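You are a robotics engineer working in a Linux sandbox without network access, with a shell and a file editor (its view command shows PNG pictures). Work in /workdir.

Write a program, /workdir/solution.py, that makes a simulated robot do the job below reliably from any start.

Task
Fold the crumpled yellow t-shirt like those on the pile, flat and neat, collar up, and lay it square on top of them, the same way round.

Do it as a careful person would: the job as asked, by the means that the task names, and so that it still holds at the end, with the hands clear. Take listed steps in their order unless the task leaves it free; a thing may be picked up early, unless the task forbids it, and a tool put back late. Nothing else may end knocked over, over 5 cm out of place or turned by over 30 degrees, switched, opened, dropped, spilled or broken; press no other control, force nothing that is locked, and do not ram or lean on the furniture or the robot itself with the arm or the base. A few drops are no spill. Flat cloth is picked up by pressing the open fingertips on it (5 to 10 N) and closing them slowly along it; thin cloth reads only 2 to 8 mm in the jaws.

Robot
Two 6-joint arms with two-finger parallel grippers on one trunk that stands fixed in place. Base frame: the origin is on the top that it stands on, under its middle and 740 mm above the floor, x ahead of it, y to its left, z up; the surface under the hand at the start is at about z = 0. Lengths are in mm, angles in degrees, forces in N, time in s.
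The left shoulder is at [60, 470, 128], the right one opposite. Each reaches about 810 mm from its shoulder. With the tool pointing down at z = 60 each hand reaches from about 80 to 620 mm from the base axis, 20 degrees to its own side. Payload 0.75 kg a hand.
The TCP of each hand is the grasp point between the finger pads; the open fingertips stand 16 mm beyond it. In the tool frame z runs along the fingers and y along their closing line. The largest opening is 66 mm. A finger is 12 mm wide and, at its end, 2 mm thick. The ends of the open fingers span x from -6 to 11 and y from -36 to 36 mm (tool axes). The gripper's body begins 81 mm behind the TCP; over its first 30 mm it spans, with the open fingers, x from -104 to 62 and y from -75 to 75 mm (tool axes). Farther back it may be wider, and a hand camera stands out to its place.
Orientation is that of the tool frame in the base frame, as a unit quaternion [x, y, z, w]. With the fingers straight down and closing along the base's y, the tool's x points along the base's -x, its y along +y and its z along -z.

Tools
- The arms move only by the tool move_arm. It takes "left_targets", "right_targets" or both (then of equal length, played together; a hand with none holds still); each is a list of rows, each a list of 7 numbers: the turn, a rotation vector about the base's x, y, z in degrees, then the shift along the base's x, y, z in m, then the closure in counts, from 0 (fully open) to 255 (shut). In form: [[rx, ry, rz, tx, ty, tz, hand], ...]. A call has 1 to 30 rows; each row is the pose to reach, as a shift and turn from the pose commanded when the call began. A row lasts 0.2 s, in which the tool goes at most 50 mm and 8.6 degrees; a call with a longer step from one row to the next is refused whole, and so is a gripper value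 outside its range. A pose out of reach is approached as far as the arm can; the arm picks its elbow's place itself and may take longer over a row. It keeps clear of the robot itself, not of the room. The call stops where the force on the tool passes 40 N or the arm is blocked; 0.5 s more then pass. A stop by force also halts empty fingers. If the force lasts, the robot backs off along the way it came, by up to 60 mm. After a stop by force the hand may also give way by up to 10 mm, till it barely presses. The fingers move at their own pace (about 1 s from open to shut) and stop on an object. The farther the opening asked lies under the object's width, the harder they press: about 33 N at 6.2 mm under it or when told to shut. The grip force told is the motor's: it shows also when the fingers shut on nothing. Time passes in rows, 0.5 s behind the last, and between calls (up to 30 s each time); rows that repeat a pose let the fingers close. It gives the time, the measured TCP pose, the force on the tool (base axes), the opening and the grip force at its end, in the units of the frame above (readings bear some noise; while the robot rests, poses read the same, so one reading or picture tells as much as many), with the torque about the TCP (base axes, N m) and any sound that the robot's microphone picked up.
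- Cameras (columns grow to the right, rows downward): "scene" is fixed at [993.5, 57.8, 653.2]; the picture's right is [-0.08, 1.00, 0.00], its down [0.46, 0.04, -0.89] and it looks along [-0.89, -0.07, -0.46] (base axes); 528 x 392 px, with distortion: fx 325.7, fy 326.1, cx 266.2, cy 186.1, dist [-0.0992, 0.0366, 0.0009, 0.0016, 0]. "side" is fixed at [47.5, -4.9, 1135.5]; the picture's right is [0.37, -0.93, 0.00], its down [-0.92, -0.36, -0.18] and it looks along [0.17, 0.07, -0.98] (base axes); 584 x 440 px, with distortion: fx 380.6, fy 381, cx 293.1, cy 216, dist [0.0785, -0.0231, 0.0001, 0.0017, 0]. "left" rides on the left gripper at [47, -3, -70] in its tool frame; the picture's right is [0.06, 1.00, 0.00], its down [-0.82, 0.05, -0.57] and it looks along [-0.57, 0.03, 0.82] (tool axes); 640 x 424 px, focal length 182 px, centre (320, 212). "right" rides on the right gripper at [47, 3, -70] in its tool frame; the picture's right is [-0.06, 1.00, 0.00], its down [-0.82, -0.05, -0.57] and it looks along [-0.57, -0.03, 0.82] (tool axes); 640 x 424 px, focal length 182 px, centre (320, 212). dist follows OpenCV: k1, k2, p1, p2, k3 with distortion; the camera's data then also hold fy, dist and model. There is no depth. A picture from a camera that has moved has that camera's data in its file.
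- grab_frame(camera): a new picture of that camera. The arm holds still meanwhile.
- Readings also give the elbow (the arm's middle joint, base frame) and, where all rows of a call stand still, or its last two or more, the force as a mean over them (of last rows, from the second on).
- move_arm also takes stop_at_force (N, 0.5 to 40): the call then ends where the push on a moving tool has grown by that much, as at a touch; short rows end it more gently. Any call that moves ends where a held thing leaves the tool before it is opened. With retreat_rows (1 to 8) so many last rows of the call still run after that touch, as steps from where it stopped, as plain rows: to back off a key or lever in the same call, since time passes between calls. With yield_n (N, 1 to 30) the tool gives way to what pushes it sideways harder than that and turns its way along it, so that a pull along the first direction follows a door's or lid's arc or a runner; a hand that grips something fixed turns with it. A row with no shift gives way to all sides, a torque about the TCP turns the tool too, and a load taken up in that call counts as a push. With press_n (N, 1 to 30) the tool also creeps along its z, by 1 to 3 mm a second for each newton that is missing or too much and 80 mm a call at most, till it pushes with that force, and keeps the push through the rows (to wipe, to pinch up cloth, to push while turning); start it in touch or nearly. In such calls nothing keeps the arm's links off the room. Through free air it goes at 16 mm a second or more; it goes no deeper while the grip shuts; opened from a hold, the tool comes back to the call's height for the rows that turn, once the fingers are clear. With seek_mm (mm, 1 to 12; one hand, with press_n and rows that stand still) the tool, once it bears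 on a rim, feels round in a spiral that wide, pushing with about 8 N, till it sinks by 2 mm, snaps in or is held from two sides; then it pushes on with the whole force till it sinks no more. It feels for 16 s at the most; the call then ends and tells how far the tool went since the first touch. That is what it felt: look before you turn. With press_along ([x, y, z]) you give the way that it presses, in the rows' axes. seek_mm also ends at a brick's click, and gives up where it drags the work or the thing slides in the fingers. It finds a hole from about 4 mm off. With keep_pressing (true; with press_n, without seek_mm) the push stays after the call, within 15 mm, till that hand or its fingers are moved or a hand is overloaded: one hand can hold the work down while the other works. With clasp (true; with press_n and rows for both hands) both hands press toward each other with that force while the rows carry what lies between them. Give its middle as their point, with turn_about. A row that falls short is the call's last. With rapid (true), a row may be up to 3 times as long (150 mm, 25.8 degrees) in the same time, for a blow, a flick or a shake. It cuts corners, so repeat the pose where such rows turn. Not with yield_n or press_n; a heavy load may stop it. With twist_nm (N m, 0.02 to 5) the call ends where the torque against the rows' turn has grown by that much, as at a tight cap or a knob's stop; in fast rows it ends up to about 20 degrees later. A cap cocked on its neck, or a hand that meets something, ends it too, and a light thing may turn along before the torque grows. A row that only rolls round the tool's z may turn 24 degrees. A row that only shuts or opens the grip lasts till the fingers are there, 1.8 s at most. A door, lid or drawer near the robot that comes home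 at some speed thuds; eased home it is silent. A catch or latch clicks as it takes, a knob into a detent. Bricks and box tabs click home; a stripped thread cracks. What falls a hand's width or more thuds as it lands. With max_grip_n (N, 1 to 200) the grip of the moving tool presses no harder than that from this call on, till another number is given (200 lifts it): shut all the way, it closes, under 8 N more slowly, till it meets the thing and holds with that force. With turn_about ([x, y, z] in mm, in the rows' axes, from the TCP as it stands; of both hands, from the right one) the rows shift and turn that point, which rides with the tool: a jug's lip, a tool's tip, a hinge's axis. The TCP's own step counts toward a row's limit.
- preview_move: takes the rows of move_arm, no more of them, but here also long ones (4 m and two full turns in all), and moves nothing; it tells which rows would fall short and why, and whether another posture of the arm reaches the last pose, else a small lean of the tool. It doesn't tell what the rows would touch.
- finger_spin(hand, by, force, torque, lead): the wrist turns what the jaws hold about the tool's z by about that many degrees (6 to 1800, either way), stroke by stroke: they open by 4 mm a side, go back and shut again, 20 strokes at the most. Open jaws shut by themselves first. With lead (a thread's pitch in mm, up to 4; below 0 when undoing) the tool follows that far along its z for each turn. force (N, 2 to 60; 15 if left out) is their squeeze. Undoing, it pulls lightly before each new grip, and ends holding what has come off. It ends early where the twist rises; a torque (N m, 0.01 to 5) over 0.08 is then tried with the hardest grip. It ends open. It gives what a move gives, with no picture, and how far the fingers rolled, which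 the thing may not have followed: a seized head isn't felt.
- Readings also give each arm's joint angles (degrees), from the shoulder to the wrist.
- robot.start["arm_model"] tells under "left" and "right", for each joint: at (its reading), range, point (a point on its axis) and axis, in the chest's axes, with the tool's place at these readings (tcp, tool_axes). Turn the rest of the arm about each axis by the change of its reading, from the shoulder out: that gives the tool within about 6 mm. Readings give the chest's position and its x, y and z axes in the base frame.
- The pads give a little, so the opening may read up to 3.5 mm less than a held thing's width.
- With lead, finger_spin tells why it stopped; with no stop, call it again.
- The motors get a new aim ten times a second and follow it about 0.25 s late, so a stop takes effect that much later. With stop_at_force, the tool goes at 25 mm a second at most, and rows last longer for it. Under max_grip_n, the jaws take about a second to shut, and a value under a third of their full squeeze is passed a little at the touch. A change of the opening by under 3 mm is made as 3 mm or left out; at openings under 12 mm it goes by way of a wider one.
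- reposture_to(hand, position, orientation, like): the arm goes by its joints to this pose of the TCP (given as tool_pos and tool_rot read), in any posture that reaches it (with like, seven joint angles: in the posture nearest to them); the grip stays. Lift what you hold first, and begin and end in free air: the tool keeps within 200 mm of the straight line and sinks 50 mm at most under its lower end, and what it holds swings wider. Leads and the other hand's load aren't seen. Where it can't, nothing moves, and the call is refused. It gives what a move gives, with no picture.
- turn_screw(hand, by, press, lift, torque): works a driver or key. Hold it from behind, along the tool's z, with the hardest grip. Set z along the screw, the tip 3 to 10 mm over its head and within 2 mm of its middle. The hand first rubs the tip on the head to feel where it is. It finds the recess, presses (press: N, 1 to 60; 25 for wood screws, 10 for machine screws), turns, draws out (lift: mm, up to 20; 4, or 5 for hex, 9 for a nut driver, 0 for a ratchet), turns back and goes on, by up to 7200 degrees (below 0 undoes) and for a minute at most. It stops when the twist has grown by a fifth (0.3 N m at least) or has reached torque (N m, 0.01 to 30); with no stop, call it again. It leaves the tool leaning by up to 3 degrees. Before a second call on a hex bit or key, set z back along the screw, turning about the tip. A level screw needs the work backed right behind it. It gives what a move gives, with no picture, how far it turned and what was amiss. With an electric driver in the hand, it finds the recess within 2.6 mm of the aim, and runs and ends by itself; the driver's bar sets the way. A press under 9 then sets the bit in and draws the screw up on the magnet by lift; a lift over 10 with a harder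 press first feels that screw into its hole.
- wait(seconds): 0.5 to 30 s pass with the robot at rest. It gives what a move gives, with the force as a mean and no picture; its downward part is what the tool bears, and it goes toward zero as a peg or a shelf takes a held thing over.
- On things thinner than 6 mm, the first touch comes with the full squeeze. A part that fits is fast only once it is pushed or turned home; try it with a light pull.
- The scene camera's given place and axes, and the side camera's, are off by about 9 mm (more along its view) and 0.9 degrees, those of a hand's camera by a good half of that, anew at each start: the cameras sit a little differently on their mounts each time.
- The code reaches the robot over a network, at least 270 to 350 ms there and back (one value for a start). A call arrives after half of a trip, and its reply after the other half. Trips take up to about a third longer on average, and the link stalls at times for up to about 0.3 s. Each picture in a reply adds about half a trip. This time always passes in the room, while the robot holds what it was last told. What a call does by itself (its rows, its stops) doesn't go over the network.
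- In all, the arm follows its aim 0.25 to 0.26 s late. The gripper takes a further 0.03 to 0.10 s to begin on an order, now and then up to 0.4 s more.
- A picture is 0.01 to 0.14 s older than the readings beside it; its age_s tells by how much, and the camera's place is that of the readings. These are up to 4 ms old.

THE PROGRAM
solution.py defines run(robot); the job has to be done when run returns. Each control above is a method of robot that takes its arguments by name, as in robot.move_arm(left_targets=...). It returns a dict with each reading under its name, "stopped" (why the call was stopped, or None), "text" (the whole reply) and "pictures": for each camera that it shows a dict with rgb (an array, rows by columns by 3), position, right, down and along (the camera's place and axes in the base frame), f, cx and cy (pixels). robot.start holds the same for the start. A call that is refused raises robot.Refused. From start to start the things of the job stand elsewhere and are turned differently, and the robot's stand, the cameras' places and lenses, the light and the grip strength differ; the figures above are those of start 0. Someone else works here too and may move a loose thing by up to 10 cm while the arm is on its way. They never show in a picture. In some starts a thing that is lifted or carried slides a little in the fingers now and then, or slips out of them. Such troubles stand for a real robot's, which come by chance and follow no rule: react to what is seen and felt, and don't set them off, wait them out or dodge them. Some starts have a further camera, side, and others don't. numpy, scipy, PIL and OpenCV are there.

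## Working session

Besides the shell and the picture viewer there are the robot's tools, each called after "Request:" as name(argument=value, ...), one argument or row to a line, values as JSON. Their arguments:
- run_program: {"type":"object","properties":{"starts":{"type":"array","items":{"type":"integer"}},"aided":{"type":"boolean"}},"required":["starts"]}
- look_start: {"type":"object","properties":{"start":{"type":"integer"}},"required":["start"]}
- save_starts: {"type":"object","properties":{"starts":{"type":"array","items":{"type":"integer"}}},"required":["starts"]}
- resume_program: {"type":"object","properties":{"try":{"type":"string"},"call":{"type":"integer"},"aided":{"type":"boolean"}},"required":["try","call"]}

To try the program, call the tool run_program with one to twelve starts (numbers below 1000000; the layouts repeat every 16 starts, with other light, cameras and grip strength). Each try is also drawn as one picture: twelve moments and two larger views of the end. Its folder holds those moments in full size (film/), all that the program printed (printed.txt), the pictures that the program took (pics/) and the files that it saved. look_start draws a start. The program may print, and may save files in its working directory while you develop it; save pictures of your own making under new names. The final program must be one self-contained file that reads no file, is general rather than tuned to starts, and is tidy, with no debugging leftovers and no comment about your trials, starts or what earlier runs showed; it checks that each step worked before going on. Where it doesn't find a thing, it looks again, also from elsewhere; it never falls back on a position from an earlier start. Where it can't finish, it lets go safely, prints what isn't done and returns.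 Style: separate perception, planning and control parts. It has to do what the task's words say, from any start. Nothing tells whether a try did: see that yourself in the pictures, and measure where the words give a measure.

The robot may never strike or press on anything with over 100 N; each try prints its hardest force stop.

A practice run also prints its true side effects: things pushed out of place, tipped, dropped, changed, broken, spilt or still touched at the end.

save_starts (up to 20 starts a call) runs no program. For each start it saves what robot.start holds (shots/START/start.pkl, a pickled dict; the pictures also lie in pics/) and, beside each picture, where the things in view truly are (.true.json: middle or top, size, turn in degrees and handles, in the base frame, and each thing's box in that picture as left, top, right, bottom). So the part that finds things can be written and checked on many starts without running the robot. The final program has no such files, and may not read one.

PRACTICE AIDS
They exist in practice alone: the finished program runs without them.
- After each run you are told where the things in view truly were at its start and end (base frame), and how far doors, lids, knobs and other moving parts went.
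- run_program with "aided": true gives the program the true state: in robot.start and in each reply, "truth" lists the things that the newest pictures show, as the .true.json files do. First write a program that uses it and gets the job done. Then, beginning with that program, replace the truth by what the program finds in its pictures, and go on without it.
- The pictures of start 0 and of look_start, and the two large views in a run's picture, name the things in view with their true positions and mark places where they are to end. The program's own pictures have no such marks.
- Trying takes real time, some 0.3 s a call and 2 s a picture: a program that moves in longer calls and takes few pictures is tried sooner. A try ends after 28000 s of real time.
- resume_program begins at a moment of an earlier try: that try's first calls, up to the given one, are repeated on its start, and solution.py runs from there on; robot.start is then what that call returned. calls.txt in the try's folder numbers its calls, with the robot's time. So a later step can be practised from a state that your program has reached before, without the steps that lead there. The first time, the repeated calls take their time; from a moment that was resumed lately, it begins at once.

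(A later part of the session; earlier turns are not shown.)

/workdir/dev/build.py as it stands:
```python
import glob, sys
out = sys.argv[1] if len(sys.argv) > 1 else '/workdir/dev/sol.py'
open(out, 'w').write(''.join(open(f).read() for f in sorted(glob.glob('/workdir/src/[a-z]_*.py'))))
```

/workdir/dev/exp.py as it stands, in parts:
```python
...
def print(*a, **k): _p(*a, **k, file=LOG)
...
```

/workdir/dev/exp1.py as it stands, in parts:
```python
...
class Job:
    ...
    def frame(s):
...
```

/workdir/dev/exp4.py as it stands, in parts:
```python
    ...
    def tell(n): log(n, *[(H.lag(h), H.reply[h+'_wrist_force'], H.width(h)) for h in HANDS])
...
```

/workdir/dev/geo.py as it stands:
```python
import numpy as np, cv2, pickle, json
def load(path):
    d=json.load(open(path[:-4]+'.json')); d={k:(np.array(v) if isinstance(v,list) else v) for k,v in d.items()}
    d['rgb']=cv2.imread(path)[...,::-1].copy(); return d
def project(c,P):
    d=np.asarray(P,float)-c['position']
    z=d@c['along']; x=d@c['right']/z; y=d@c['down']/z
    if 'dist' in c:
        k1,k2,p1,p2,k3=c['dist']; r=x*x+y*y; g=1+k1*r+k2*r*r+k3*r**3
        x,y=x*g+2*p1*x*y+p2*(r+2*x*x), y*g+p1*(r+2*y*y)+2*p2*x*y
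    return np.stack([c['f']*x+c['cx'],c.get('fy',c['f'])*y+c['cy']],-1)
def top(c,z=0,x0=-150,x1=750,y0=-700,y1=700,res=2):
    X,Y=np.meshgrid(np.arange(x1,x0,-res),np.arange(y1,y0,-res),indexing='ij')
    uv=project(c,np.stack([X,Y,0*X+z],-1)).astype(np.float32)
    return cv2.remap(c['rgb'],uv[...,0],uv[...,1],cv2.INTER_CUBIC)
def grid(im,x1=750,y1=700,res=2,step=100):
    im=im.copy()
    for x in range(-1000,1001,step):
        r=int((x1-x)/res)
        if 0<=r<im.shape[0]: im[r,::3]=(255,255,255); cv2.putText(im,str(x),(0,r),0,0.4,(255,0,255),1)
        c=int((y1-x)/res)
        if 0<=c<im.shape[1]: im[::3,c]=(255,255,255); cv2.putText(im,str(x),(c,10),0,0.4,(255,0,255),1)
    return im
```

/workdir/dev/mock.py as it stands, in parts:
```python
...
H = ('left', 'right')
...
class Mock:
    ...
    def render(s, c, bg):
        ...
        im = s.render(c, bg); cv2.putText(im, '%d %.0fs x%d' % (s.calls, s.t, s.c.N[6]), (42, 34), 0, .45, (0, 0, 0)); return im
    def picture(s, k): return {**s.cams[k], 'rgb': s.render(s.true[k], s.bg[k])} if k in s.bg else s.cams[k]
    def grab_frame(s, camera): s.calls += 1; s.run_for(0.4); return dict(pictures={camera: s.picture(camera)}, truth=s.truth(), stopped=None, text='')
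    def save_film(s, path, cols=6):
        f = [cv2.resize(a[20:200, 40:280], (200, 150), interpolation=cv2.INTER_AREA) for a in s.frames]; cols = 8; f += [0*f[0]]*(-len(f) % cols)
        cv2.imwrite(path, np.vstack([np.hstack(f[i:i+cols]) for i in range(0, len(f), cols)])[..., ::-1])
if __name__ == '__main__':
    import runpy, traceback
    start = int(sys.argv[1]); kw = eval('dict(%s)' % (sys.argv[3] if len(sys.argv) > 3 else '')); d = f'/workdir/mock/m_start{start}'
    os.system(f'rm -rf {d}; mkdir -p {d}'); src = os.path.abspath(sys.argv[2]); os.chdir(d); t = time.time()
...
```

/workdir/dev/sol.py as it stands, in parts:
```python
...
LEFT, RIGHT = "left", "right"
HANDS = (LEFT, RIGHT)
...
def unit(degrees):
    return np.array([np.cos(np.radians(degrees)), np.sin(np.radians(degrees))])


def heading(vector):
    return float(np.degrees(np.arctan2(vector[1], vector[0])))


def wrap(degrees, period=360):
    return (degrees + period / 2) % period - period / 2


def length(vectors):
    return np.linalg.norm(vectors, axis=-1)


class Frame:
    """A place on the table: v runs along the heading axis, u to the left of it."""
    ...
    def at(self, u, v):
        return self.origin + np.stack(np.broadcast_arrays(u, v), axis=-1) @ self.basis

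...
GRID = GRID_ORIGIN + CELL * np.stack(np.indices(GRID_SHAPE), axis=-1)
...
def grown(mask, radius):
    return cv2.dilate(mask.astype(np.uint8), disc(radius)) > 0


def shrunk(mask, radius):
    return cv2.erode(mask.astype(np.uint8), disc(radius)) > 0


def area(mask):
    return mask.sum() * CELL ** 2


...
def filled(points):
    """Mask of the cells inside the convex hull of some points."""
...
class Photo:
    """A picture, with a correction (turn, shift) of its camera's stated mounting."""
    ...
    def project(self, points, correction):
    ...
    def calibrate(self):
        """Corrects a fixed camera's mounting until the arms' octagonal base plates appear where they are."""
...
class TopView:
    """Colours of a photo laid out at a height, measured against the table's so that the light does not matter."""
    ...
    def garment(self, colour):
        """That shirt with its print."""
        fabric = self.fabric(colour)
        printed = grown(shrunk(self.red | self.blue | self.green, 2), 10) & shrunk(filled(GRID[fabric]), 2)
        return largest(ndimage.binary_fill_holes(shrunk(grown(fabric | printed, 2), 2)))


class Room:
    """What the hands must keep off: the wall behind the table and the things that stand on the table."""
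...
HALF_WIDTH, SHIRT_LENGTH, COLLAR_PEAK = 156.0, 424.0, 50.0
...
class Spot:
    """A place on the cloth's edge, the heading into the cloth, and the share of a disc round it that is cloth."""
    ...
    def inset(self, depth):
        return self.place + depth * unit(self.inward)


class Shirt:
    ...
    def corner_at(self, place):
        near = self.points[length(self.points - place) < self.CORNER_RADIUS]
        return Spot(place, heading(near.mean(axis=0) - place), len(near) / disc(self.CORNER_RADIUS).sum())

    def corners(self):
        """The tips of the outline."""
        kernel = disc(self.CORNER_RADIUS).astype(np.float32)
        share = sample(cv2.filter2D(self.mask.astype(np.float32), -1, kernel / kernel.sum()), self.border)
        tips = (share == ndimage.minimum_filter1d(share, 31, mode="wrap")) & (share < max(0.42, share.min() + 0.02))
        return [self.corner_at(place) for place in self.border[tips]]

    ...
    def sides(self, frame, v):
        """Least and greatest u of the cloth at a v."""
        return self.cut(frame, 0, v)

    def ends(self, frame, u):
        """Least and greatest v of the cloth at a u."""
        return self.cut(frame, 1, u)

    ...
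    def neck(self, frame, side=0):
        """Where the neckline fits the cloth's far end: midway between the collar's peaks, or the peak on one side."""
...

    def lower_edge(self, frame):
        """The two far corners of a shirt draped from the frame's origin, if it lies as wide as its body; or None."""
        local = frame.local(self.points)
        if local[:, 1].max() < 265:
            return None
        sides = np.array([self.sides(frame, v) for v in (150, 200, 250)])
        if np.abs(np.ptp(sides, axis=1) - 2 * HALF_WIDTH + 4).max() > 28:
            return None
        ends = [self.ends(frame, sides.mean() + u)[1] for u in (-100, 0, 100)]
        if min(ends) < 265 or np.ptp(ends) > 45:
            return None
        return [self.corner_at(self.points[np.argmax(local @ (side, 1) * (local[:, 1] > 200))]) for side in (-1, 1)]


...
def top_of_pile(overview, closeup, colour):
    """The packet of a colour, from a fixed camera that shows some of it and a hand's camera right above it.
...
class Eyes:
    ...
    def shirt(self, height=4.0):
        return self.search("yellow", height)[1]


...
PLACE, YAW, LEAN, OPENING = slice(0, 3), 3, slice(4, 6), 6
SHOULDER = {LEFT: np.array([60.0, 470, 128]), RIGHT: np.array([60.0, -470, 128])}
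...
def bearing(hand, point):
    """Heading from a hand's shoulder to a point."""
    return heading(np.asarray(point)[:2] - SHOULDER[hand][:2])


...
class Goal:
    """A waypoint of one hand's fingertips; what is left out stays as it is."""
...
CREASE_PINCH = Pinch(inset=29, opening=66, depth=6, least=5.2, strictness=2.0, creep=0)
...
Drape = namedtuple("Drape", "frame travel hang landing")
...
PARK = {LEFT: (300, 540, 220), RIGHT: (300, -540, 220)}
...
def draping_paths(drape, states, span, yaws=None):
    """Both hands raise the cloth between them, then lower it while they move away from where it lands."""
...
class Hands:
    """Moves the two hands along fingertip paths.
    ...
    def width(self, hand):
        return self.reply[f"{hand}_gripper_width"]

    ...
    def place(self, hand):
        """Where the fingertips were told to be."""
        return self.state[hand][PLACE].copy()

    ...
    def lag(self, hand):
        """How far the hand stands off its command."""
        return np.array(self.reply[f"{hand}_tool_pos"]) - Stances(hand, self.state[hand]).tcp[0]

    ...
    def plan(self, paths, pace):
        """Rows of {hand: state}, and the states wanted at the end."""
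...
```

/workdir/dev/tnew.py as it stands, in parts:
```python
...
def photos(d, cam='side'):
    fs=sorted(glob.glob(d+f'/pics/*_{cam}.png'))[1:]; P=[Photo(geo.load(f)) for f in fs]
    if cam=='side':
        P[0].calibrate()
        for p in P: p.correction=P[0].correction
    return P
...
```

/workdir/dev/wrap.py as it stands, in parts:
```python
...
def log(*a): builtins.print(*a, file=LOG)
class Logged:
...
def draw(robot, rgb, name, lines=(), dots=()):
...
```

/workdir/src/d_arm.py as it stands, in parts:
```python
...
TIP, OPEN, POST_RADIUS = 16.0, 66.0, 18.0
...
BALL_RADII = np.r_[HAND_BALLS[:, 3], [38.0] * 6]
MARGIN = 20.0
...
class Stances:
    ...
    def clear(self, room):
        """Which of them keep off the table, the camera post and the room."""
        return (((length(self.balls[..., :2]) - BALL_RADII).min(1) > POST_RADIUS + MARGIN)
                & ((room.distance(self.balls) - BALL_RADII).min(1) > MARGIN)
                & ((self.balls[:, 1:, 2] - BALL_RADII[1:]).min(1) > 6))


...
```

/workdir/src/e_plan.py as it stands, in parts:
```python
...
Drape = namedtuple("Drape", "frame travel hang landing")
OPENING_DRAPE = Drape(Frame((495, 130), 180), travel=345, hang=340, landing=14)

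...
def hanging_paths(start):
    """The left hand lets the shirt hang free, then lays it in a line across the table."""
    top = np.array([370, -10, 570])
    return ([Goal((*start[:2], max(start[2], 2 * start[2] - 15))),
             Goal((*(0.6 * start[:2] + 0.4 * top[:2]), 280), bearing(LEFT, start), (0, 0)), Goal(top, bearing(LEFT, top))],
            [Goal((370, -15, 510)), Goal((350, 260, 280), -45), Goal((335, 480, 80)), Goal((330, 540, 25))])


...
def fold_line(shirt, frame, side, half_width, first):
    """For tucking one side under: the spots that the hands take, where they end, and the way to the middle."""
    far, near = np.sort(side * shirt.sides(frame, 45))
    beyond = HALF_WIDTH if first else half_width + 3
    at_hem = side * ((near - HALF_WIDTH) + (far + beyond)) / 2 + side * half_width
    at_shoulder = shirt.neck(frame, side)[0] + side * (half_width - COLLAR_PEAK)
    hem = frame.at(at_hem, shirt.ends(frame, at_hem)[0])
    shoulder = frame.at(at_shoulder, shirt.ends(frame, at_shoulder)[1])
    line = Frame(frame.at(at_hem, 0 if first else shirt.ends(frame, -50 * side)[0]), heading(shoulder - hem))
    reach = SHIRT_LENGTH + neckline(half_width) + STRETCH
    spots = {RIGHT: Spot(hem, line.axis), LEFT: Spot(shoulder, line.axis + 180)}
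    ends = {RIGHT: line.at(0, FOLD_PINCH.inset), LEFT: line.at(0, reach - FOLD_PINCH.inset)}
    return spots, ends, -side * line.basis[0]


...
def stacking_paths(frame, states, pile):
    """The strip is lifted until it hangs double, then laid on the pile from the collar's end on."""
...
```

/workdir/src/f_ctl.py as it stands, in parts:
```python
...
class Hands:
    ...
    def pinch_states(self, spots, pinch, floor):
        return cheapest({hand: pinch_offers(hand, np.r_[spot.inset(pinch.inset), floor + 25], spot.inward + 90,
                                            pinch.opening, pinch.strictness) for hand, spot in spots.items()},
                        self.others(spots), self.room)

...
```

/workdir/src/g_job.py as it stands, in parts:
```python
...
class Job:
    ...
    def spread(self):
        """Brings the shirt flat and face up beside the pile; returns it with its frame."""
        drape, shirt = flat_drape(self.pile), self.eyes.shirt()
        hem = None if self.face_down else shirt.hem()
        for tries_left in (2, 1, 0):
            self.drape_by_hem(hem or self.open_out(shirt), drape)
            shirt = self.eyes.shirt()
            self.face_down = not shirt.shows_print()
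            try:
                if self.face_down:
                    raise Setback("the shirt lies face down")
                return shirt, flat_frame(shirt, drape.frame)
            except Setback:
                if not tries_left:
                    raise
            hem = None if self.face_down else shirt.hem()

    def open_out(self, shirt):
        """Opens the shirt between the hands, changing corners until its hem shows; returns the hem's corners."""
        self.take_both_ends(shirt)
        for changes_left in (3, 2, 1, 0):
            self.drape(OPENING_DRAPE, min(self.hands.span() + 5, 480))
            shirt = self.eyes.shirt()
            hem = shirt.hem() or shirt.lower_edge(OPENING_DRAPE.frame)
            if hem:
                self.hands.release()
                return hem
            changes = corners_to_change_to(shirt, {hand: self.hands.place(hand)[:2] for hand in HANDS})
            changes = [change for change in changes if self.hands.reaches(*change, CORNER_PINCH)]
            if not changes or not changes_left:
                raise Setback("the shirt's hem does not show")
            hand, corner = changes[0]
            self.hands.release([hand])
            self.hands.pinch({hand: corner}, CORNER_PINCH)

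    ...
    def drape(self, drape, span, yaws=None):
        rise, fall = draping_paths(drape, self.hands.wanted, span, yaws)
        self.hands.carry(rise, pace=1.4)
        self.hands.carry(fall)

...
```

```bash
cd /workdir && python3 - <<'EOF'
def sub(f,a,b):
    s=open(f).read(); assert s.count(a)==1,(f,a,s.count(a)); open(f,'w').write(s.replace(a,b))
sub('src/b_see.py','''        printed = grown(shrunk(self.red | self.blue | self.green, 2), 10) & shrunk(filled(GRID[fabric]), 2)
''','''        cool = shrunk(self.blue | self.green, 2) & filled(GRID[fabric])
        printed = grown(cool | shrunk(self.red, 2) & grown(cool, 50), 10) & shrunk(filled(GRID[fabric]), 2)
''')
sub('src/c_shape.py','''    def lower_edge(self, frame):
        """The two far corners of a shirt draped from the frame's origin, if it lies as wide as its body; or None."""
        local = frame.local(self.points)
        if local[:, 1].max() < 265:
            return None
''','''    def far_corners(self, frame):
        local = frame.local(self.points)
        far = local[:, 1] > local[:, 1].max() - 110
        return [self.corner_at(self.points[far][np.argmax(local[far] @ (side, 1))]) for side in (-1, 1)]

    def rolled_hem(self, frame):
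        """The far corners of a shirt draped from the frame's origin, if it ends straight and body-wide; or None."""
        if frame.local(self.points)[:, 1].max() < 265:
            return None
''')
sub('src/c_shape.py','''        if min(ends) < 265 or np.ptp(ends) > 45:
            return None
        return [self.corner_at(self.points[np.argmax(local @ (side, 1) * (local[:, 1] > 200))]) for side in (-1, 1)]
''','''        return self.far_corners(frame) if min(ends) > 265 and np.ptp(ends) < 45 else None
''')
sub('src/g_job.py','shirt.lower_edge(','shirt.rolled_hem(')
sub('src/g_job.py','''                    raise
            hem = None if self.face_down else shirt.hem()
''','''                    raise
            hem = None if self.face_down else shirt.far_corners(Frame(drape.frame.origin, drape.frame.axis + 180))
''')
sub('src/e_plan.py','''    line = Frame(frame.at(at_hem, 0 if first else shirt.ends(frame, -50 * side)[0]), heading(shoulder - hem))
''','''    start = 0 if first else shirt.ends(frame, -50 * side)[0]
    if not first:
        at_shoulder = side * max(side * at_shoulder, np.min(side * shirt.sides(frame, 340)) + 2 * half_width + 3)
    line = Frame(frame.at(at_hem, start), heading(frame.at(at_shoulder, SHIRT_LENGTH) - frame.at(at_hem, 0)))
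''')
EOF
python3 dev/build.py; python3 dev/tnew.py | cut -c1-230
cat > dev/spy.py <<'EOF'
"""Runs dev/sol.py with logging; variants are set by the caller."""
import sys; sys.path.insert(0, '/workdir/dev')
import sol, traceback
from sol import *
from wrap import *
R = [None]
def after(owner, name, tell):
    f = getattr(owner, name)
    def g(*a, **k):
        try: r = f(*a, **k)
        except Setback as e: log('SETBACK in', name, ':', e); raise
        except Exception: log('ERROR in', name, traceback.format_exc()); raise
        tell(r, *a, **k); return r
    setattr(owner, name, g)
def looked(r, eyes, height=4.0):
    name = sys._getframe(2).f_code.co_name; draw(R[0], r.view.rgb, name, [], [c.place for c in r.corners()]); log('LOOK', name, 'area', int(area(r.mask)//100))
after(sol.Eyes, 'shirt', looked)
after(sol.Hands, 'pinch', lambda r, H, spots, p, floor=0: [log('PINCH', h, s.inset(p.inset), tuple(p), 'dev', round(wrap(H.state[h][YAW]-s.inward, 180)), 'lean', H.state[h][LEAN], 'held', H.width(h), 'at', H.place(h)+H.lag(h)) for h, s in spots.items()])
after(sol, 'flat_frame', lambda fr, s, bed: log('FLAT', fr.origin, round(fr.axis), 'W', s.sides(fr, 20), s.sides(fr, 100), 'neck', s.neck(fr), 'u', fr.local(s.points).min(0), fr.local(s.points).max(0)))
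after(sol, 'fold_line', lambda r, s, fr, side, F, first: log('FOLD', side, round(F), 'spots', *[fr.local(r[0][h].place) for h in HANDS[::-1]], 'ends', *[fr.local(r[1][h]) for h in HANDS[::-1]]))
after(sol, 'strip_faults', lambda r, s, fr, pile: log('STRIP', fr.origin, round(fr.axis), *[s.sides(fr, v) for v in (25, 100, 200, 300, 370)], 'neck', s.neck(fr), r))
after(sol, 'packet_faults', lambda r, p, pile: log('RESULT', pile.frame.local(p.frame.origin), round(p.frame.axis-pile.frame.axis), p.size, round(area(p.shirt.mask)/np.prod(p.size), 2), 'neck', p.shirt.neck(p.frame), 'rise', round(p.top-pile.top), r))
def piled(p, o, c, colour):
    log('PILE', colour, p.frame.origin, round(p.frame.axis, 1), p.size, round(p.top))
    if colour == 'yellow': draw(R[0], p.shirt.view.rgb, 'pile', [p.shirt.border])
after(sol, 'top_of_pile', piled)
after(sol.Job, 'fold_and_stack', lambda r, *a: log('ATTEMPT', r))
after(sol.Job, 'carry_out', lambda r, *a: log('END', r))
def before(owner, name, do):
    f = getattr(owner, name)
    def g(*a, **k): do(*a, **k); return f(*a, **k)
    setattr(owner, name, g)
def limit(seconds):
    def check(*a, **k):
        if R[0].t > seconds: raise RuntimeError('out of time')
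    before(sol.Job, 'drape', check); before(sol.Job, 'take_both_ends', check)
def run(robot):
    R[0] = Logged(robot); sol.run(R[0])
EOF
python3 - <<'EOF'
s=open('/workdir/dev/mock.py').read()
a="    def picture(s, k): return {**s.cams[k], 'rgb': s.render(s.true[k], s.bg[k])} if k in s.bg else s.cams[k]\n"
b='''    def picture(s, k):
        if k in s.bg: return {**s.cams[k], 'rgb': s.render(s.true[k], s.bg[k])}
        M = s.r[k].as_matrix(); y = 1 if k == 'left' else -1; c = dict(position=s.p[k]+M@[47, -3*y, -70], right=M@[0, 1., 0], down=M@[-.821, 0, -.571], along=M@[-.571, 0, .821], f=182, cx=320, cy=212)
        u, v = np.meshgrid(np.arange(640.), np.arange(424.)); d = ((u-320)/182)[..., None]*c['right']+((v-212)/182)[..., None]*c['down']+c['along']
        P = c['position']+d*((52-c['position'][2])/np.minimum(d[..., 2:], -0.05)); q = geo.project(s.true['side'], P).astype(np.float32)
        tris, s.scene_tris = s.scene_tris, lambda: np.zeros((0, 3, 3)); im = s.render(c, cv2.remap(s.bg['side'], q[..., 0], q[..., 1], cv2.INTER_LINEAR)); s.scene_tris = tris
        return {**c, 'rgb': im}
'''
assert a in s; open('/workdir/dev/mock.py','w').write(s.replace(a,b))
EOF
cat > dev/m1.py <<'EOF'
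import sys; sys.path.insert(0, '/workdir/dev')
from spy import *
limit(200)
EOF
(timeout 560 python3 dev/mock.py 0 dev/m1.py "flat=(330,100,10,True)" > /tmp/m0.txt 2>&1 &  timeout 560 python3 dev/mock.py 1 dev/m1.py > /tmp/m1.txt 2>&1; wait); tail -n 8 /tmp/m0.txt /tmp/m1.txt; grep -v "^  #" mock/m_start0/log.txt | cut -c1-200 | head -40; grep -v "^  #" mock/m_start1/log.txt | cut -c1-200 | head -50
```

```text
2_start0 [ 134. -256.] 1.4 [181. 217.] 52 [  2. 112.] [] [115.  27.] 0.94 [ 34.  42.  32. 247.] 1.2
_start12 [ 134. -256.] 1.7 [180. 217.] 62 [  2. 111.] [] [115.  27.] 0.94 [ 34.  46.  32. 248.] 1.2
_start15 [ 132. -252.] 1.7 [178. 213.] 69 [  2. 110.] [] [115.  29.] 0.94 [ 32.  46.  30. 247.] 1.3
_start17 [ 134. -262.] 1.0 [183. 220.] 49 [  2. 113.] [] [115.  21.] 0.94 [ 36.  46.  32. 248.] 1.0
_start18 [ 134. -254.] 1.2 [180. 217.] 59 [  2. 111.] [] [115.  29.] 0.94 [ 34.  42.  32. 248.] 1.2
_start20 [ 137. -252.] 0.9 [180. 217.] 50 [  0. 111.] [] [115.  29.] 0.94 [ 34.  44.  32. 248.] 1.2
_start27 [ 134. -256.] 1.5 [179. 217.] 60 [  0. 112.] [] [115.  27.] 0.95 [ 34.  46.  34. 249.] 1.3
_start29 [ 134. -258.] 1.4 [179. 217.] 55 [  2. 112.] [] [115.  25.] 0.94 [ 34.  46.  32. 248.] 1.1
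_start32 [ 134. -254.] 1.5 [179. 215.] 61 [  2. 110.] [] [115.  29.] 0.94 [ 34.  42.  32. 246.] 1.1
_start35 [ 132. -251.] 1.4 [177. 212.] 71 [  2. 109.] [] [115.  29.] 0.94 [ 32.  44.  32. 246.] 1.3
start888 [ 131. -250.] 0.9 [176. 212.] 84 [  2. 109.] [] [115.  31.] 0.94 [ 36.  42.  32. 248.] 1.4
start999 [ 128. -252.] 0.9 [177. 213.] 69 [  2. 110.] [] [115.  27.] 0.94 [ 32.  42.  28. 244.] 1.5
==> /tmp/m0.txt <==
Not done: the shirt is not folded and stacked; the left hand cannot reach [150. 370. 395.]
mock 0 sim 165 real 115

==> /tmp/m1.txt <==
Not done: the shirt is not folded and stacked; the left hand cannot reach [150. 370. 395.]
mock 1 sim 180 real 134
LOOK carry_out area 1437
PILE red [ 133. -254.] 1.3 [179. 217.] 58
LOOK spread area 1436
PINCH left [108. 220.] (8, 30, 3, 0.7, 1.0, 10) dev -6 lean [0. 0.] held 3.0 at [108. 220.  15.]
LOOK take_both_ends area 730
PINCH right [457.  71.] (12, 34, 3, 0.7, 0.6, 10) dev -4 lean [ 9. 27.] held 4.5 at [457.  71.  15.]
SETBACK in fold_and_stack : the left hand cannot reach [150. 370. 395.]
LOOK spread area 621
PINCH left [294. 332.] (8, 30, 3, 0.7, 1.0, 10) dev 9 lean [0. 0.] held 3.0 at [294. 332.  15.]
LOOK take_both_ends area 797
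PINCH right [304.  63.] (12, 34, 3, 0.7, 0.6, 10) dev -2 lean [2. 3.] held 3.5 at [304.  63.  15.]
SETBACK in fold_and_stack : the left hand cannot reach [150. 370. 395.]
LOOK spread area 540
PINCH left [338. 334.] (8, 30, 3, 0.7, 1.0, 10) dev 7 lean [0. 0.] held 3.0 at [338. 334.  15.]
LOOK take_both_ends area 886
PINCH right [264.  80.] (12, 34, 3, 0.7, 0.6, 10) dev 7 lean [2. 3.] held 6.0 at [264.  80.  15.]
SETBACK in fold_and_stack : the left hand cannot reach [150. 365. 395.]
LOOK spread area 519
PINCH left [403. 317.] (8, 30, 3, 0.7, 1.0, 10) dev -7 lean [0. 0.] held 3.0 at [403. 317.  15.]
LOOK take_both_ends area 861
PINCH right [210.  83.] (12, 34, 3, 0.7, 0.6, 10) dev 5 lean [1. 4.] held 4.5 at [210.  83.  15.]
SETBACK in fold_and_stack : the left hand cannot reach [150. 369. 395.]
LOOK spread area 654
PINCH left [400. 334.] (8, 30, 3, 0.7, 1.0, 10) dev 7 lean [0. 0.] held 3.5 at [400. 334.  15.]
LOOK take_both_ends area 612
PINCH right [430.  75.] (12, 34, 3, 0.7, 0.6, 10) dev -35 lean [ 2. 28.] held 3.0 at [430.  75.  15.]
SETBACK in fold_and_stack : the left hand cannot reach [150. 370. 395.]
LOOK spread area 526
PINCH left [301. 340.] (8, 30, 3, 0.7, 1.0, 10) dev 6 lean [0. 0.] held 3.0 at [301. 340.  15.]
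LOOK take_both_ends area 886
PINCH right [237.  67.] (12, 34, 3, 0.7, 0.6, 10) dev 5 lean [0. 0.] held 3.0 at [237.  67.  15.]
SETBACK in fold_and_stack : the left hand cannot reach [150. 370. 395.]
END ['the shirt is not folded and stacked', 'the left hand cannot reach [150. 370. 395.]']
LOOK carry_out area 343
PILE red [ 134. -253.] 1.7 [179. 217.] 60
LOOK spread area 343
PINCH left [206. 174.] (8, 30, 3, 0.7, 1.0, 10) dev 3 lean [0. 0.] held 7.0 at [206. 174.  15.]
LOOK take_both_ends area 411
PINCH left [380. 213.] (8, 30, 3, 0.7, 1.0, 10) dev 5 lean [0. 0.] held 3.0 at [380. 213.  15.]
LOOK take_both_ends area 551
PINCH right [497. 110.] (12, 34, 3, 0.7, 0.6, 10) dev -66 lean [19. 40.] held 4.0 at [497. 110.  15.]
SETBACK in fold_and_stack : the left hand cannot reach [150. 363. 395.]
LOOK spread area 568
PINCH left [294. 347.] (8, 30, 3, 0.7, 1.0, 10) dev 9 lean [0. 0.] held 3.0 at [294. 347.  15.]
LOOK take_both_ends area 534
PINCH right [440. 105.] (12, 34, 3, 0.7, 0.6, 10) dev -26 lean [12. 30.] held 3.0 at [440. 105.  15.]
SETBACK in fold_and_stack : the left hand cannot reach [150. 357. 395.]
LOOK spread area 493
PINCH left [302. 279.] (8, 30, 3, 0.7, 1.0, 10) dev -5 lean [0. 0.] held 3.0 at [302. 279.  15.]
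LOOK take_both_ends area 696
PINCH right [377.  71.] (12, 34, 3, 0.7, 0.6, 10) dev -2 lean [ 2. 16.] held 3.0 at [377.  71.  15.]
SETBACK in fold_and_stack : the left hand cannot reach [150. 368. 395.]
LOOK spread area 718
PINCH left [209. 332.] (8, 30, 3, 0.7, 1.0, 10) dev 3 lean [0. 0.] held 3.0 at [209. 332.  15.]
LOOK take_both_ends area 581
PINCH right [303.  78.] (12, 34, 3, 0.7, 0.6, 10) dev -13 lean [-0.  8.] held 3.0 at [303.  78.  15.]
SETBACK in fold_and_stack : the left hand cannot reach [150. 364. 395.]
LOOK spread area 522
PINCH left [354. 329.] (8, 30, 3, 0.7, 1.0, 10) dev 7 lean [0. 0.] held 3.5 at [354. 329.  15.]
LOOK take_both_ends area 652
PINCH right [355.  58.] (12, 34, 3, 0.7, 0.6, 10) dev -6 lean [ 2. 12.] held 3.0 at [355.  58.  15.]
SETBACK in fold_and_stack : the left hand cannot reach [150. 370. 395.]
LOOK spread area 511
PINCH left [310. 338.] (8, 30, 3, 0.7, 1.0, 10) dev 6 lean [0. 0.] held 4.0 at [310. 338.  15.]
LOOK take_both_ends area 761
PINCH right [426.  71.] (12, 34, 3, 0.7, 0.6, 10) dev -20 lean [ 4. 24.] held 3.5 at [426.  71.  15.]
SETBACK in fold_and_stack : the left hand cannot reach [150. 370. 395.]
END ['the shirt is not folded and stacked', 'the left hand cannot reach [150. 370. 395.]']Traceback (most recent call last):
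  File "/workdir/dev/tnew.py", line 20, in <module>
    if n in('draped','apex'): out.append((bool(s.hem()),bool(s.lower_edge(OPENING_DRAPE.frame))))
                                                             ^^^^^^^^^^^^
AttributeError: 'Shirt' object has no attribute 'lower_edge'
```

```bash
cd /workdir && sed -i 's/lower_edge/rolled_hem/' dev/tnew.py && cat > dev/tfeas.py <<'EOF'
import sys, pickle; sys.path.insert(0,'/workdir/dev')
from sol import *
np.set_printoptions(precision=0, suppress=True, linewidth=220)
class Rb: start=pickle.load(open('/workdir/shots/0/start.pkl','rb'))
p=Photo(Rb.start['pictures']['side']); p.calibrate(); room=Room(TopView(p,4.))
def hands(l,r):
    H=Hands(Rb); H.room=room
    for h,s in ((LEFT,l),(RIGHT,r)): H.state[h]=H.wanted[h]=np.array(s,float)
    return H
def go(H,paths):
    rows,w=H.plan(paths,1); H.state.update(rows[-1]); H.wanted.update(w); return [round(max(length(r[h][LEAN]) for r in rows)) for h in paths]
if __name__=='__main__':
  for z in (340,360,380,395):
    ok=[]
    for d in range(100,220,10):
        H=hands((300,300,z,-45,0,0,0),(300,-540,220,0,0,0,66))
        try: go(H,{LEFT:[Goal((*SHOULDER[LEFT][:2]+d*unit(-45),z))]}); ok.append(d)
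        except Setback: pass
    print(z,ok)
  for c,travel,hang in ((130,345,340),(115,335,335),(110,330,335),(120,325,335)):
    for span in (330,400,450,480):
        H=hands((330,540,25,-45,0,0,0),(400,540-span,15,50,0,0,0)); D=Drape(Frame((495,c),180),travel,hang,14)
        try: print(c,travel,hang,span,[go(H,q) for q in draping_paths(D,H.wanted,span)])
        except Setback as e: print(c,travel,hang,span,e)
EOF
python3 dev/tfeas.py
```

```text
340 [120, 130, 140, 150, 160, 170, 180, 190, 200, 210]
360 [130, 140, 150, 160, 170, 180, 190, 200, 210]
380 [140, 150, 160, 170, 180, 190, 200, 210]
395 [150, 160, 170, 180, 190, 200, 210]
130 345 340 330 [[11, 46], [8, 21]]
130 345 340 400 [[14, 28], [9, 15]]
130 345 340 450 [[14, 17], [11, 10]]
130 345 340 480 the left hand cannot reach [150. 370. 395.]
115 335 335 330 [[10, 46], [5, 18]]
115 335 335 400 [[11, 28], [8, 10]]
115 335 335 450 [[14, 17], [9, 11]]
115 335 335 480 [[14, 11], [9, 14]]
110 330 335 330 [[10, 46], [5, 17]]
110 330 335 400 [[11, 28], [6, 10]]
110 330 335 450 [[11, 17], [5, 11]]
110 330 335 480 [[14, 11], [9, 15]]
120 325 335 330 [[10, 46], [5, 19]]
120 325 335 400 [[11, 28], [8, 12]]
120 325 335 450 [[14, 16], [9, 11]]
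120 325 335 480 [[14, 11], [9, 14]]
```

```bash
cd /workdir && cat > dev/ed.py <<'EOF'
def sub(f,a,b):
    f='/workdir/'+f; s=open(f).read(); assert s.count(a)==1,(f,a,s.count(a)); open(f,'w').write(s.replace(a,b))
EOF
python3 - <<'EOF'
import sys; sys.path.insert(0,'/workdir/dev')
from ed import sub
sub('src/e_plan.py','Drape(Frame((495, 130), 180), travel=345, hang=340, landing=14)','Drape(Frame((495, 115), 180), travel=337, hang=338, landing=14)')
sub('src/e_plan.py','''    return ([Goal((*start[:2], max(start[2], 2 * start[2] - 15))),
             Goal((*(0.6 * start[:2] + 0.4 * top[:2]), 280), bearing(LEFT, start), (0, 0)), Goal(top, bearing(LEFT, top))],
            [Goal((370, -15, 510)), Goal((350, 260, 280), -45), Goal((335, 480, 80)), Goal((330, 540, 25))])
''','''    rise = [Goal(start + (0, 0, 20)), Goal((*(0.6 * start + 0.4 * top)[:2], 280), bearing(LEFT, start), (0, 0)),
            Goal(top, bearing(LEFT, top))]
    return rise, [Goal((370, -15, 510)), Goal((350, 260, 280), -45), Goal((335, 480, 80)), Goal((330, 540, 25))]
''')
EOF
python3 dev/build.py; python3 dev/tnew.py | tail -12 | cut -c1-250
(timeout 500 python3 dev/mock.py 0 dev/m1.py "flat=(330,100,10,True)" > /tmp/m0.txt 2>&1 &  timeout 500 python3 dev/mock.py 1 dev/m1.py > /tmp/m1.txt 2>&1; wait); tail -n 4 /tmp/m0.txt /tmp/m1.txt; grep -v "^  #\|^PINCH" mock/m_start0/log.txt | cut -c1-160 | head -30; grep -v "^  #\|^PINCH" mock/m_start1/log.txt | cut -c1-160 | head -30
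```

```text
16 (False, False) [1.3, 1.4, 1.4, 1.5, 1.5]
18 (False, True) True False 24 [-79. -12. -79. 365. -79.  20. -79. 405.] [ 64.   6.  47. 398.  64.  11.  70. 396.] ["rip's middle"] [" pile's size", "f the pile's", 'n the middle'] [0.9, 0.9, 0.9, 2.5, 1.1]
19 (True, True) True True 24 [-81.  -3. -79. 393. -81.  20. -79. 405.] [ 70.  -5.  79. 416.  70.  15.  79. 400.] [] [] [0.9, 0.7, 0.6, 3.1, 0.8]
20 (True, True) True True 21 [-82.  -1. -77. 376. -82.  20. -77. 405.] [ 51.   0.  85. 409.  53.  34.  83. 417.] [] [" pile's size", "f the pile's"] [1.6, 1.3, 0.6, 1.2, 1.0]
21 (False, False) (False, True) True False 23 [-83.  -4. -83. 401. -83.  20. -83. 405.] [ 66.  -3.  45. 413.  66.  20.  64. 404.] [] ["f the pile's", 'n the middle'] [1.9, 1.1, 1.8, 0.9, 3.3]
22 (True, True) True True 22 [-83.  -1. -79. 381. -82.  20. -79. 405.] [ 62.  -5.  79. 409.  62.  20.  78. 404.] [] ["f the pile's"] [0.8, 0.6, 0.7, 0.7, 0.9]
23 (True, True) True False 29 [-80. -16. -75. 377. -80.  20. -75. 405.] [ 57.  12.  73. 422.  57.  33.  72. 417.] ['it should be', "rip's middle"] [" pile's size", "f the pile's"] [1.8, 0.9, 1.4, 1.7, 1.1]
24 (False, False) (False, True) True True 14 [-81.   3. -81. 373. -81.  20. -81. 405.] [ 60. -16.  67. 396.  61.  11.  70. 396.] [] [" pile's size"] [1.0, 0.9, 0.6, 1.1, 1.0]
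25 (True, True) True False 27 [-80.  -5. -71. 399. -79.  20. -71. 405.] [ 54.  -3.  73. 407.  55.  20.  72. 405.] [] ["f the pile's"] [3.4, 1.5, 0.7, 2.0, 0.8]
26 (True, True) True True 25 [-83.  -8. -81. 381. -83.  20. -81. 405.] [ 57.   3.  61. 413.  57.  19.  63. 404.] [] [" pile's size"] [0.6, 0.9, 0.7, 1.1, 0.9]
27 (True, True) True True 30 [-83. -12. -79. 381. -83.  20. -79. 405.] [ 59.  -7.  71. 400.  60.  13.  70. 398.] ['not straight'] ["f the pile's"] [1.2, 0.6, 1.3, 0.9, 1.5]
29 (False, True) True False 23 [-79.  -6. -83. 375. -79.  20. -83. 405.] [ 52.   2.  55. 413.  53.  18.  58. 403.] ['it should be'] [" pile's size", "f the pile's"] [0.8, 0.7, 0.8, 1.0, 1.0]
==> /tmp/m0.txt <==
MOCK overstretch 27
MOCK overstretch 26
Not done: the shirt is not folded and stacked; out of time
mock 0 sim 209 real 143

==> /tmp/m1.txt <==
MOCK overstretch 25
MOCK overstretch 24
Not done: the shirt is not folded and stacked; out of time
mock 1 sim 222 real 162
LOOK carry_out area 1437
PILE red [ 133. -254.] 1.3 [179. 217.] 58
LOOK spread area 1436
LOOK take_both_ends area 707
LOOK open_out area 805
LOOK open_out area 1038
LOOK spread area 1417
FLAT [72. 20.] 12 W [-158.  158.] [-157.  158.] neck [  0. 430.] u [-225.   -1.] [241. 427.]
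FOLD -1 80 spots [-80.   0.] [-78. 412.] ends [-80.  20.] [-78. 405.]
LOOK tuck area 1005
FOLD 1 80 spots [65.  6.] [ 58. 415.] ends [65. 27.] [ 74. 413.]
LOOK tuck area 701
STRIP [90. 29.] 13 [-89.  86.] [-87.  87.] [-84.  86.] [-82.  79.] [-78.  77.] neck [ -4. 427.] []
PILE red [ 133. -254.] 1.4 [179. 217.] 58
PILE yellow [ 122. -252.] 0.7 [219. 242.] 70
RESULT [  3. -12.] -1 [219. 242.] 0.86 neck [ -6. 123.] rise 12 ["the shirt is not the pile's size"]
ATTEMPT ["the shirt is not the pile's size"]
LOOK spread area 519
LOOK take_both_ends area 455
SETBACK in fold_and_stack : the shirt lay out of the left hand's reach
LOOK spread area 193
LOOK take_both_ends area 504
LOOK take_both_ends area 623
LOOK open_out area 793
LOOK open_out area 1060
LOOK spread area 1417
ERROR in fold_and_stack Traceback (most recent call last):
  File "/workdir/dev/spy.py", line 10, in g
    try: r = f(*a, **k)
             ~^^^^^^^^^
LOOK carry_out area 343
PILE red [ 134. -253.] 1.7 [179. 217.] 60
LOOK spread area 343
LOOK take_both_ends area 438
LOOK take_both_ends area 761
LOOK open_out area 928
LOOK open_out area 1022
LOOK spread area 1397
FLAT [65. 11.] 16 W [-156.  155.] [-156.  156.] neck [  0. 426.] u [-240.   -2.] [224. 424.]
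FOLD -1 80 spots [-80.   1.] [-76. 410.] ends [-80.  20.] [-76. 405.]
LOOK tuck area 1061
FOLD 1 80 spots [55.  3.] [ 62. 410.] ends [55. 26.] [ 62. 412.]
LOOK tuck area 712
STRIP [87. -4.] 17 [-86.  87.] [-87.  86.] [-86.  85.] [-85.  86.] [-85.  86.] neck [ 20. 424.] ["the collar is not in the strip's middle"]
SETBACK in fold_and_stack : the collar is not in the strip's middle
LOOK spread area 716
LOOK take_both_ends area 542
LOOK open_out area 955
LOOK open_out area 1110
LOOK spread area 1392
FLAT [70. 17.] 16 W [-155.  154.] [-156.  155.] neck [  0. 426.] u [-241.   -2.] [219. 423.]
FOLD -1 80 spots [-80.  -0.] [-78. 408.] ends [-80.  20.] [-78. 405.]
LOOK tuck area 1063
FOLD 1 80 spots [53.  4.] [ 58. 411.] ends [54. 26.] [ 58. 411.]
LOOK tuck area 718
STRIP [91.  1.] 17 [-86.  87.] [-87.  86.] [-87.  85.] [-86.  88.] [-87.  87.] neck [ 18. 423.] []
PILE red [ 134. -253.] 1.5 [180. 217.] 61
PILE yellow [ 130. -262.] 5.1 [215. 222.] 79
RESULT [-9. -4.] 4 [215. 222.] 0.88 neck [ 38. 118.] rise 18 ["the shirt is not the pile's size", "the shirt's edges are off the pile's", 'the collar is not in 
ATTEMPT ["the shirt is not the pile's size", "the shirt's edges are off the pile's", 'the collar is not in the middle']
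```

```bash
cd /workdir && grep -h -B1 "  laid" runs/011_start*/log.txt | grep -A1 "l \[ *[0-9]*\. -[12]" | grep laid | sed 's/array//g' | cut -c1-170; python3 - <<'EOF'
import sys; sys.path.insert(0,'/workdir/dev')
from ed import sub
sub('src/d_arm.py','''        """Which of them keep off the table, the camera post and the room."""
        return (((length(self.balls[..., :2]) - BALL_RADII).min(1) > POST_RADIUS + MARGIN)
''','''        """Which of them keep off the table and the room, and in front of the camera post."""
        from_post = np.hypot(np.maximum(self.balls[..., 0], 0), self.balls[..., 1])
        return (((from_post - BALL_RADII).min(1) > POST_RADIUS + MARGIN)
''')
EOF
python3 dev/build.py; cat > dev/tf2.py <<'EOF'
from tfeas import *
import glob, geo
from tnew import photos
d='/workdir/runs/012_start32'; pile=top_of_pile(photos(d)[-1],photos(d,'right')[-1],'red')
for ax,o in ((13,(115,26)),(20,(110,5)),(8,(120,10))):
  for w in (150,175):
    fr=Frame(o,ax); H=hands((*PARK[LEFT],0,0,0,66),(*PARK[RIGHT],0,0,0,66))
    spots={LEFT: Spot(fr.at(w/2,205),ax-90), RIGHT: Spot(fr.at(-w/2,205),ax+90)}
    st=H.pinch_states(spots,CREASE_PINCH,0)
    for h in HANDS: st[h][2]=15; st[h][6]=0; H.state[h]=H.wanted[h]=st[h]
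    print(ax,w,'pinch',st[LEFT],st[RIGHT])
    for paths in stacking_paths(fr,H.wanted,pile):
        rows,wd=H.plan(paths,1); H.state.update(rows[-1]); H.wanted.update(wd)
    print('   ',*[np.r_[r[LEFT][[0,4,5]],r[RIGHT][[4,5]]] for r in rows[::-3][::-1]])
EOF
cd dev && python3 tf2.py
```

```text
  laid (([  57., -103.]), ([ 8., -1.,  6.]), ([-15., -36.]), 6.8) (([ -58., -107.]), ([ 3., -1.,  4.]), ([-27.,  25.]), 5.6)
  laid (([ 31., -90.]), ([20.,  2., 13.]), ([ 42., -47.]), 7.4) (([ -35., -101.]), ([ 9., -1., 16.]), ([-16.,  23.]), 6.7)
  laid (([  59., -104.]), ([  6.,   0., -12.]), ([-18., -35.]), 6.4) (([ -64., -110.]), ([ 0., -3.,  2.]), ([-0., 20.]), 6.1)
  laid (([ 31., -79.]), ([31.,  2., 18.]), ([ 44., -48.]), 4.2) (([-36., -97.]), ([13.,  1., 20.]), ([-27.,  32.]), 5.0)
  laid (([ 63., -92.]), ([18.,  4., 12.]), ([ 39., -35.]), 6.4) (([ -61., -101.]), ([ 9., -2., 17.]), ([-14.,  19.]), 6.2)
  laid (([ 54., -90.]), ([20.,  4., 11.]), ([ 41., -38.]), 5.2) (([ -50., -100.]), ([10., -1., 17.]), ([-26.,  27.]), 6.7)
  laid (([  59., -105.]), ([ 5.,  1., -4.]), ([-17., -37.]), 5.7) (([ -66., -109.]), ([ 1., -4.,  4.]), ([-2., 17.]), 6.4)
  laid (([ 44., -90.]), ([20.,  3., 17.]), ([ 42., -42.]), 7.0) (([ -37., -101.]), ([ 9.,  0., 16.]), ([-26.,  31.]), 5.0)
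  laid (([  59., -103.]), ([ 7., -1., -5.]), ([-19., -36.]), 6.8) (([ -63., -109.]), ([ 1., -1.,  7.]), ([-22.,  20.]), 6.3)
  laid (([ 16., -98.]), ([12., -3.,  8.]), ([-19., -45.]), 7.6) (([ -35., -111.]), ([-1., -1., 10.]), ([-17.,  22.]), 5.9)
  laid (([ 50., -91.]), ([19.,  2., 17.]), ([ 40., -38.]), 6.7) (([-50., -99.]), ([11., -1., 18.]), ([-18.,  24.]), 6.2)
13 150 pinch [304. 117.  15. -73.  10. -34.   0.] [325.  27.  15.  98.  -5.  36.   0.]
    [301.  15. -62.  -5.  36.] [236.  20. -49.  -5.  36.] [129.  10. -39.  -8.  36.] [ 61.  -6. -36. -12.  33.] [ 47. -10. -39.  10.  26.]
13 175 pinch [302. 129.  15. -79.   5. -27.   0.] [328.  15.  15. 103.  -7.  31.   0.]
    [295.  20. -52.  -7.  31.] [235.  15. -47.  -7.  31.] [132.   5. -37.  -7.  31.] [ 46. -10. -32. -22.  26.]
20 150 pinch [287. 118.  15. -69.  13. -34.   0.] [318.  32.  15. 105.  -9.  35.   0.]
    [296.  13. -59.  -9.  35.] [203.  19. -45.  -9.  35.] [107.   7. -39.  -9.  35.] [ 47. -12. -39. -24.  30.]
20 175 pinch [283. 130.  15. -69.  10. -26.   0.] [323.  20.  15. 110. -11.  30.   0.]
    [295.  25. -51. -11.  30.] [235.  20. -46. -11.  30.] [129.  10. -36. -11.  30.] [ 46. -10. -36. -21.  25.]
8 150 pinch [317.  84.  15. -80.   6. -35.   0.] [329.  -7.  15.  96.  -4.  36.   0.]
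    [296.  21. -55.  -4.  36.] [236.  16. -50.  -4.  36.] [129.   6. -40.  -6.  36.] [ 61.  -5. -40. -11.  30.] [ 47.  -9. -40.  11.  26.]
8 175 pinch [315.  96.  15. -80.   6. -31.   0.] [331. -19.  15.  95.  -2.  28.   0.]
    [295.  21. -51.  -2.  28.] [205.   9. -44.  -2.  28.] [100.   4. -36.  -8.  27.] [ 46.  -9. -41.  -2.  18.]
```

```bash
cd /workdir && ls && wc -l src/*.py && cat solution.py | head -30 && ls runs | tail -20
```

```text
dev
mock
pics
runs
shots
solution.py
src
start0
view
   64 src/a_head.py
  180 src/b_see.py
  212 src/c_shape.py
  106 src/d_arm.py
  178 src/e_plan.py
  168 src/f_ctl.py
  166 src/g_job.py
 1074 total
import sys; sys.path.insert(0, '/workdir/dev')
from lib import *
def run(robot):
    H = Hands(robot); H.park()
    robot.grab_frame(camera='side'); robot.grab_frame(camera='scene')
    for p, lean in (((175, -251, 300), (0, 0)), ((175, -251, 370), (0, 0)), ((200, -230, 450), (0, 0)), ((150, -251, 340), (-15, 0))):
        H.move({RIGHT: [Goal(p, 0, lean)]}, pace=1.5); print(H.state[RIGHT].round(), H.lag(RIGHT).round())
        robot.grab_frame(camera='right')
    H.park()
011_start21
011_start22
011_start23
011_start24
011_start25
011_start26
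011_start27
011_start29
012_start0
012_start12
012_start15
012_start17
012_start18
012_start20
012_start27
012_start29
012_start32
012_start35
012_start888
012_start999
```

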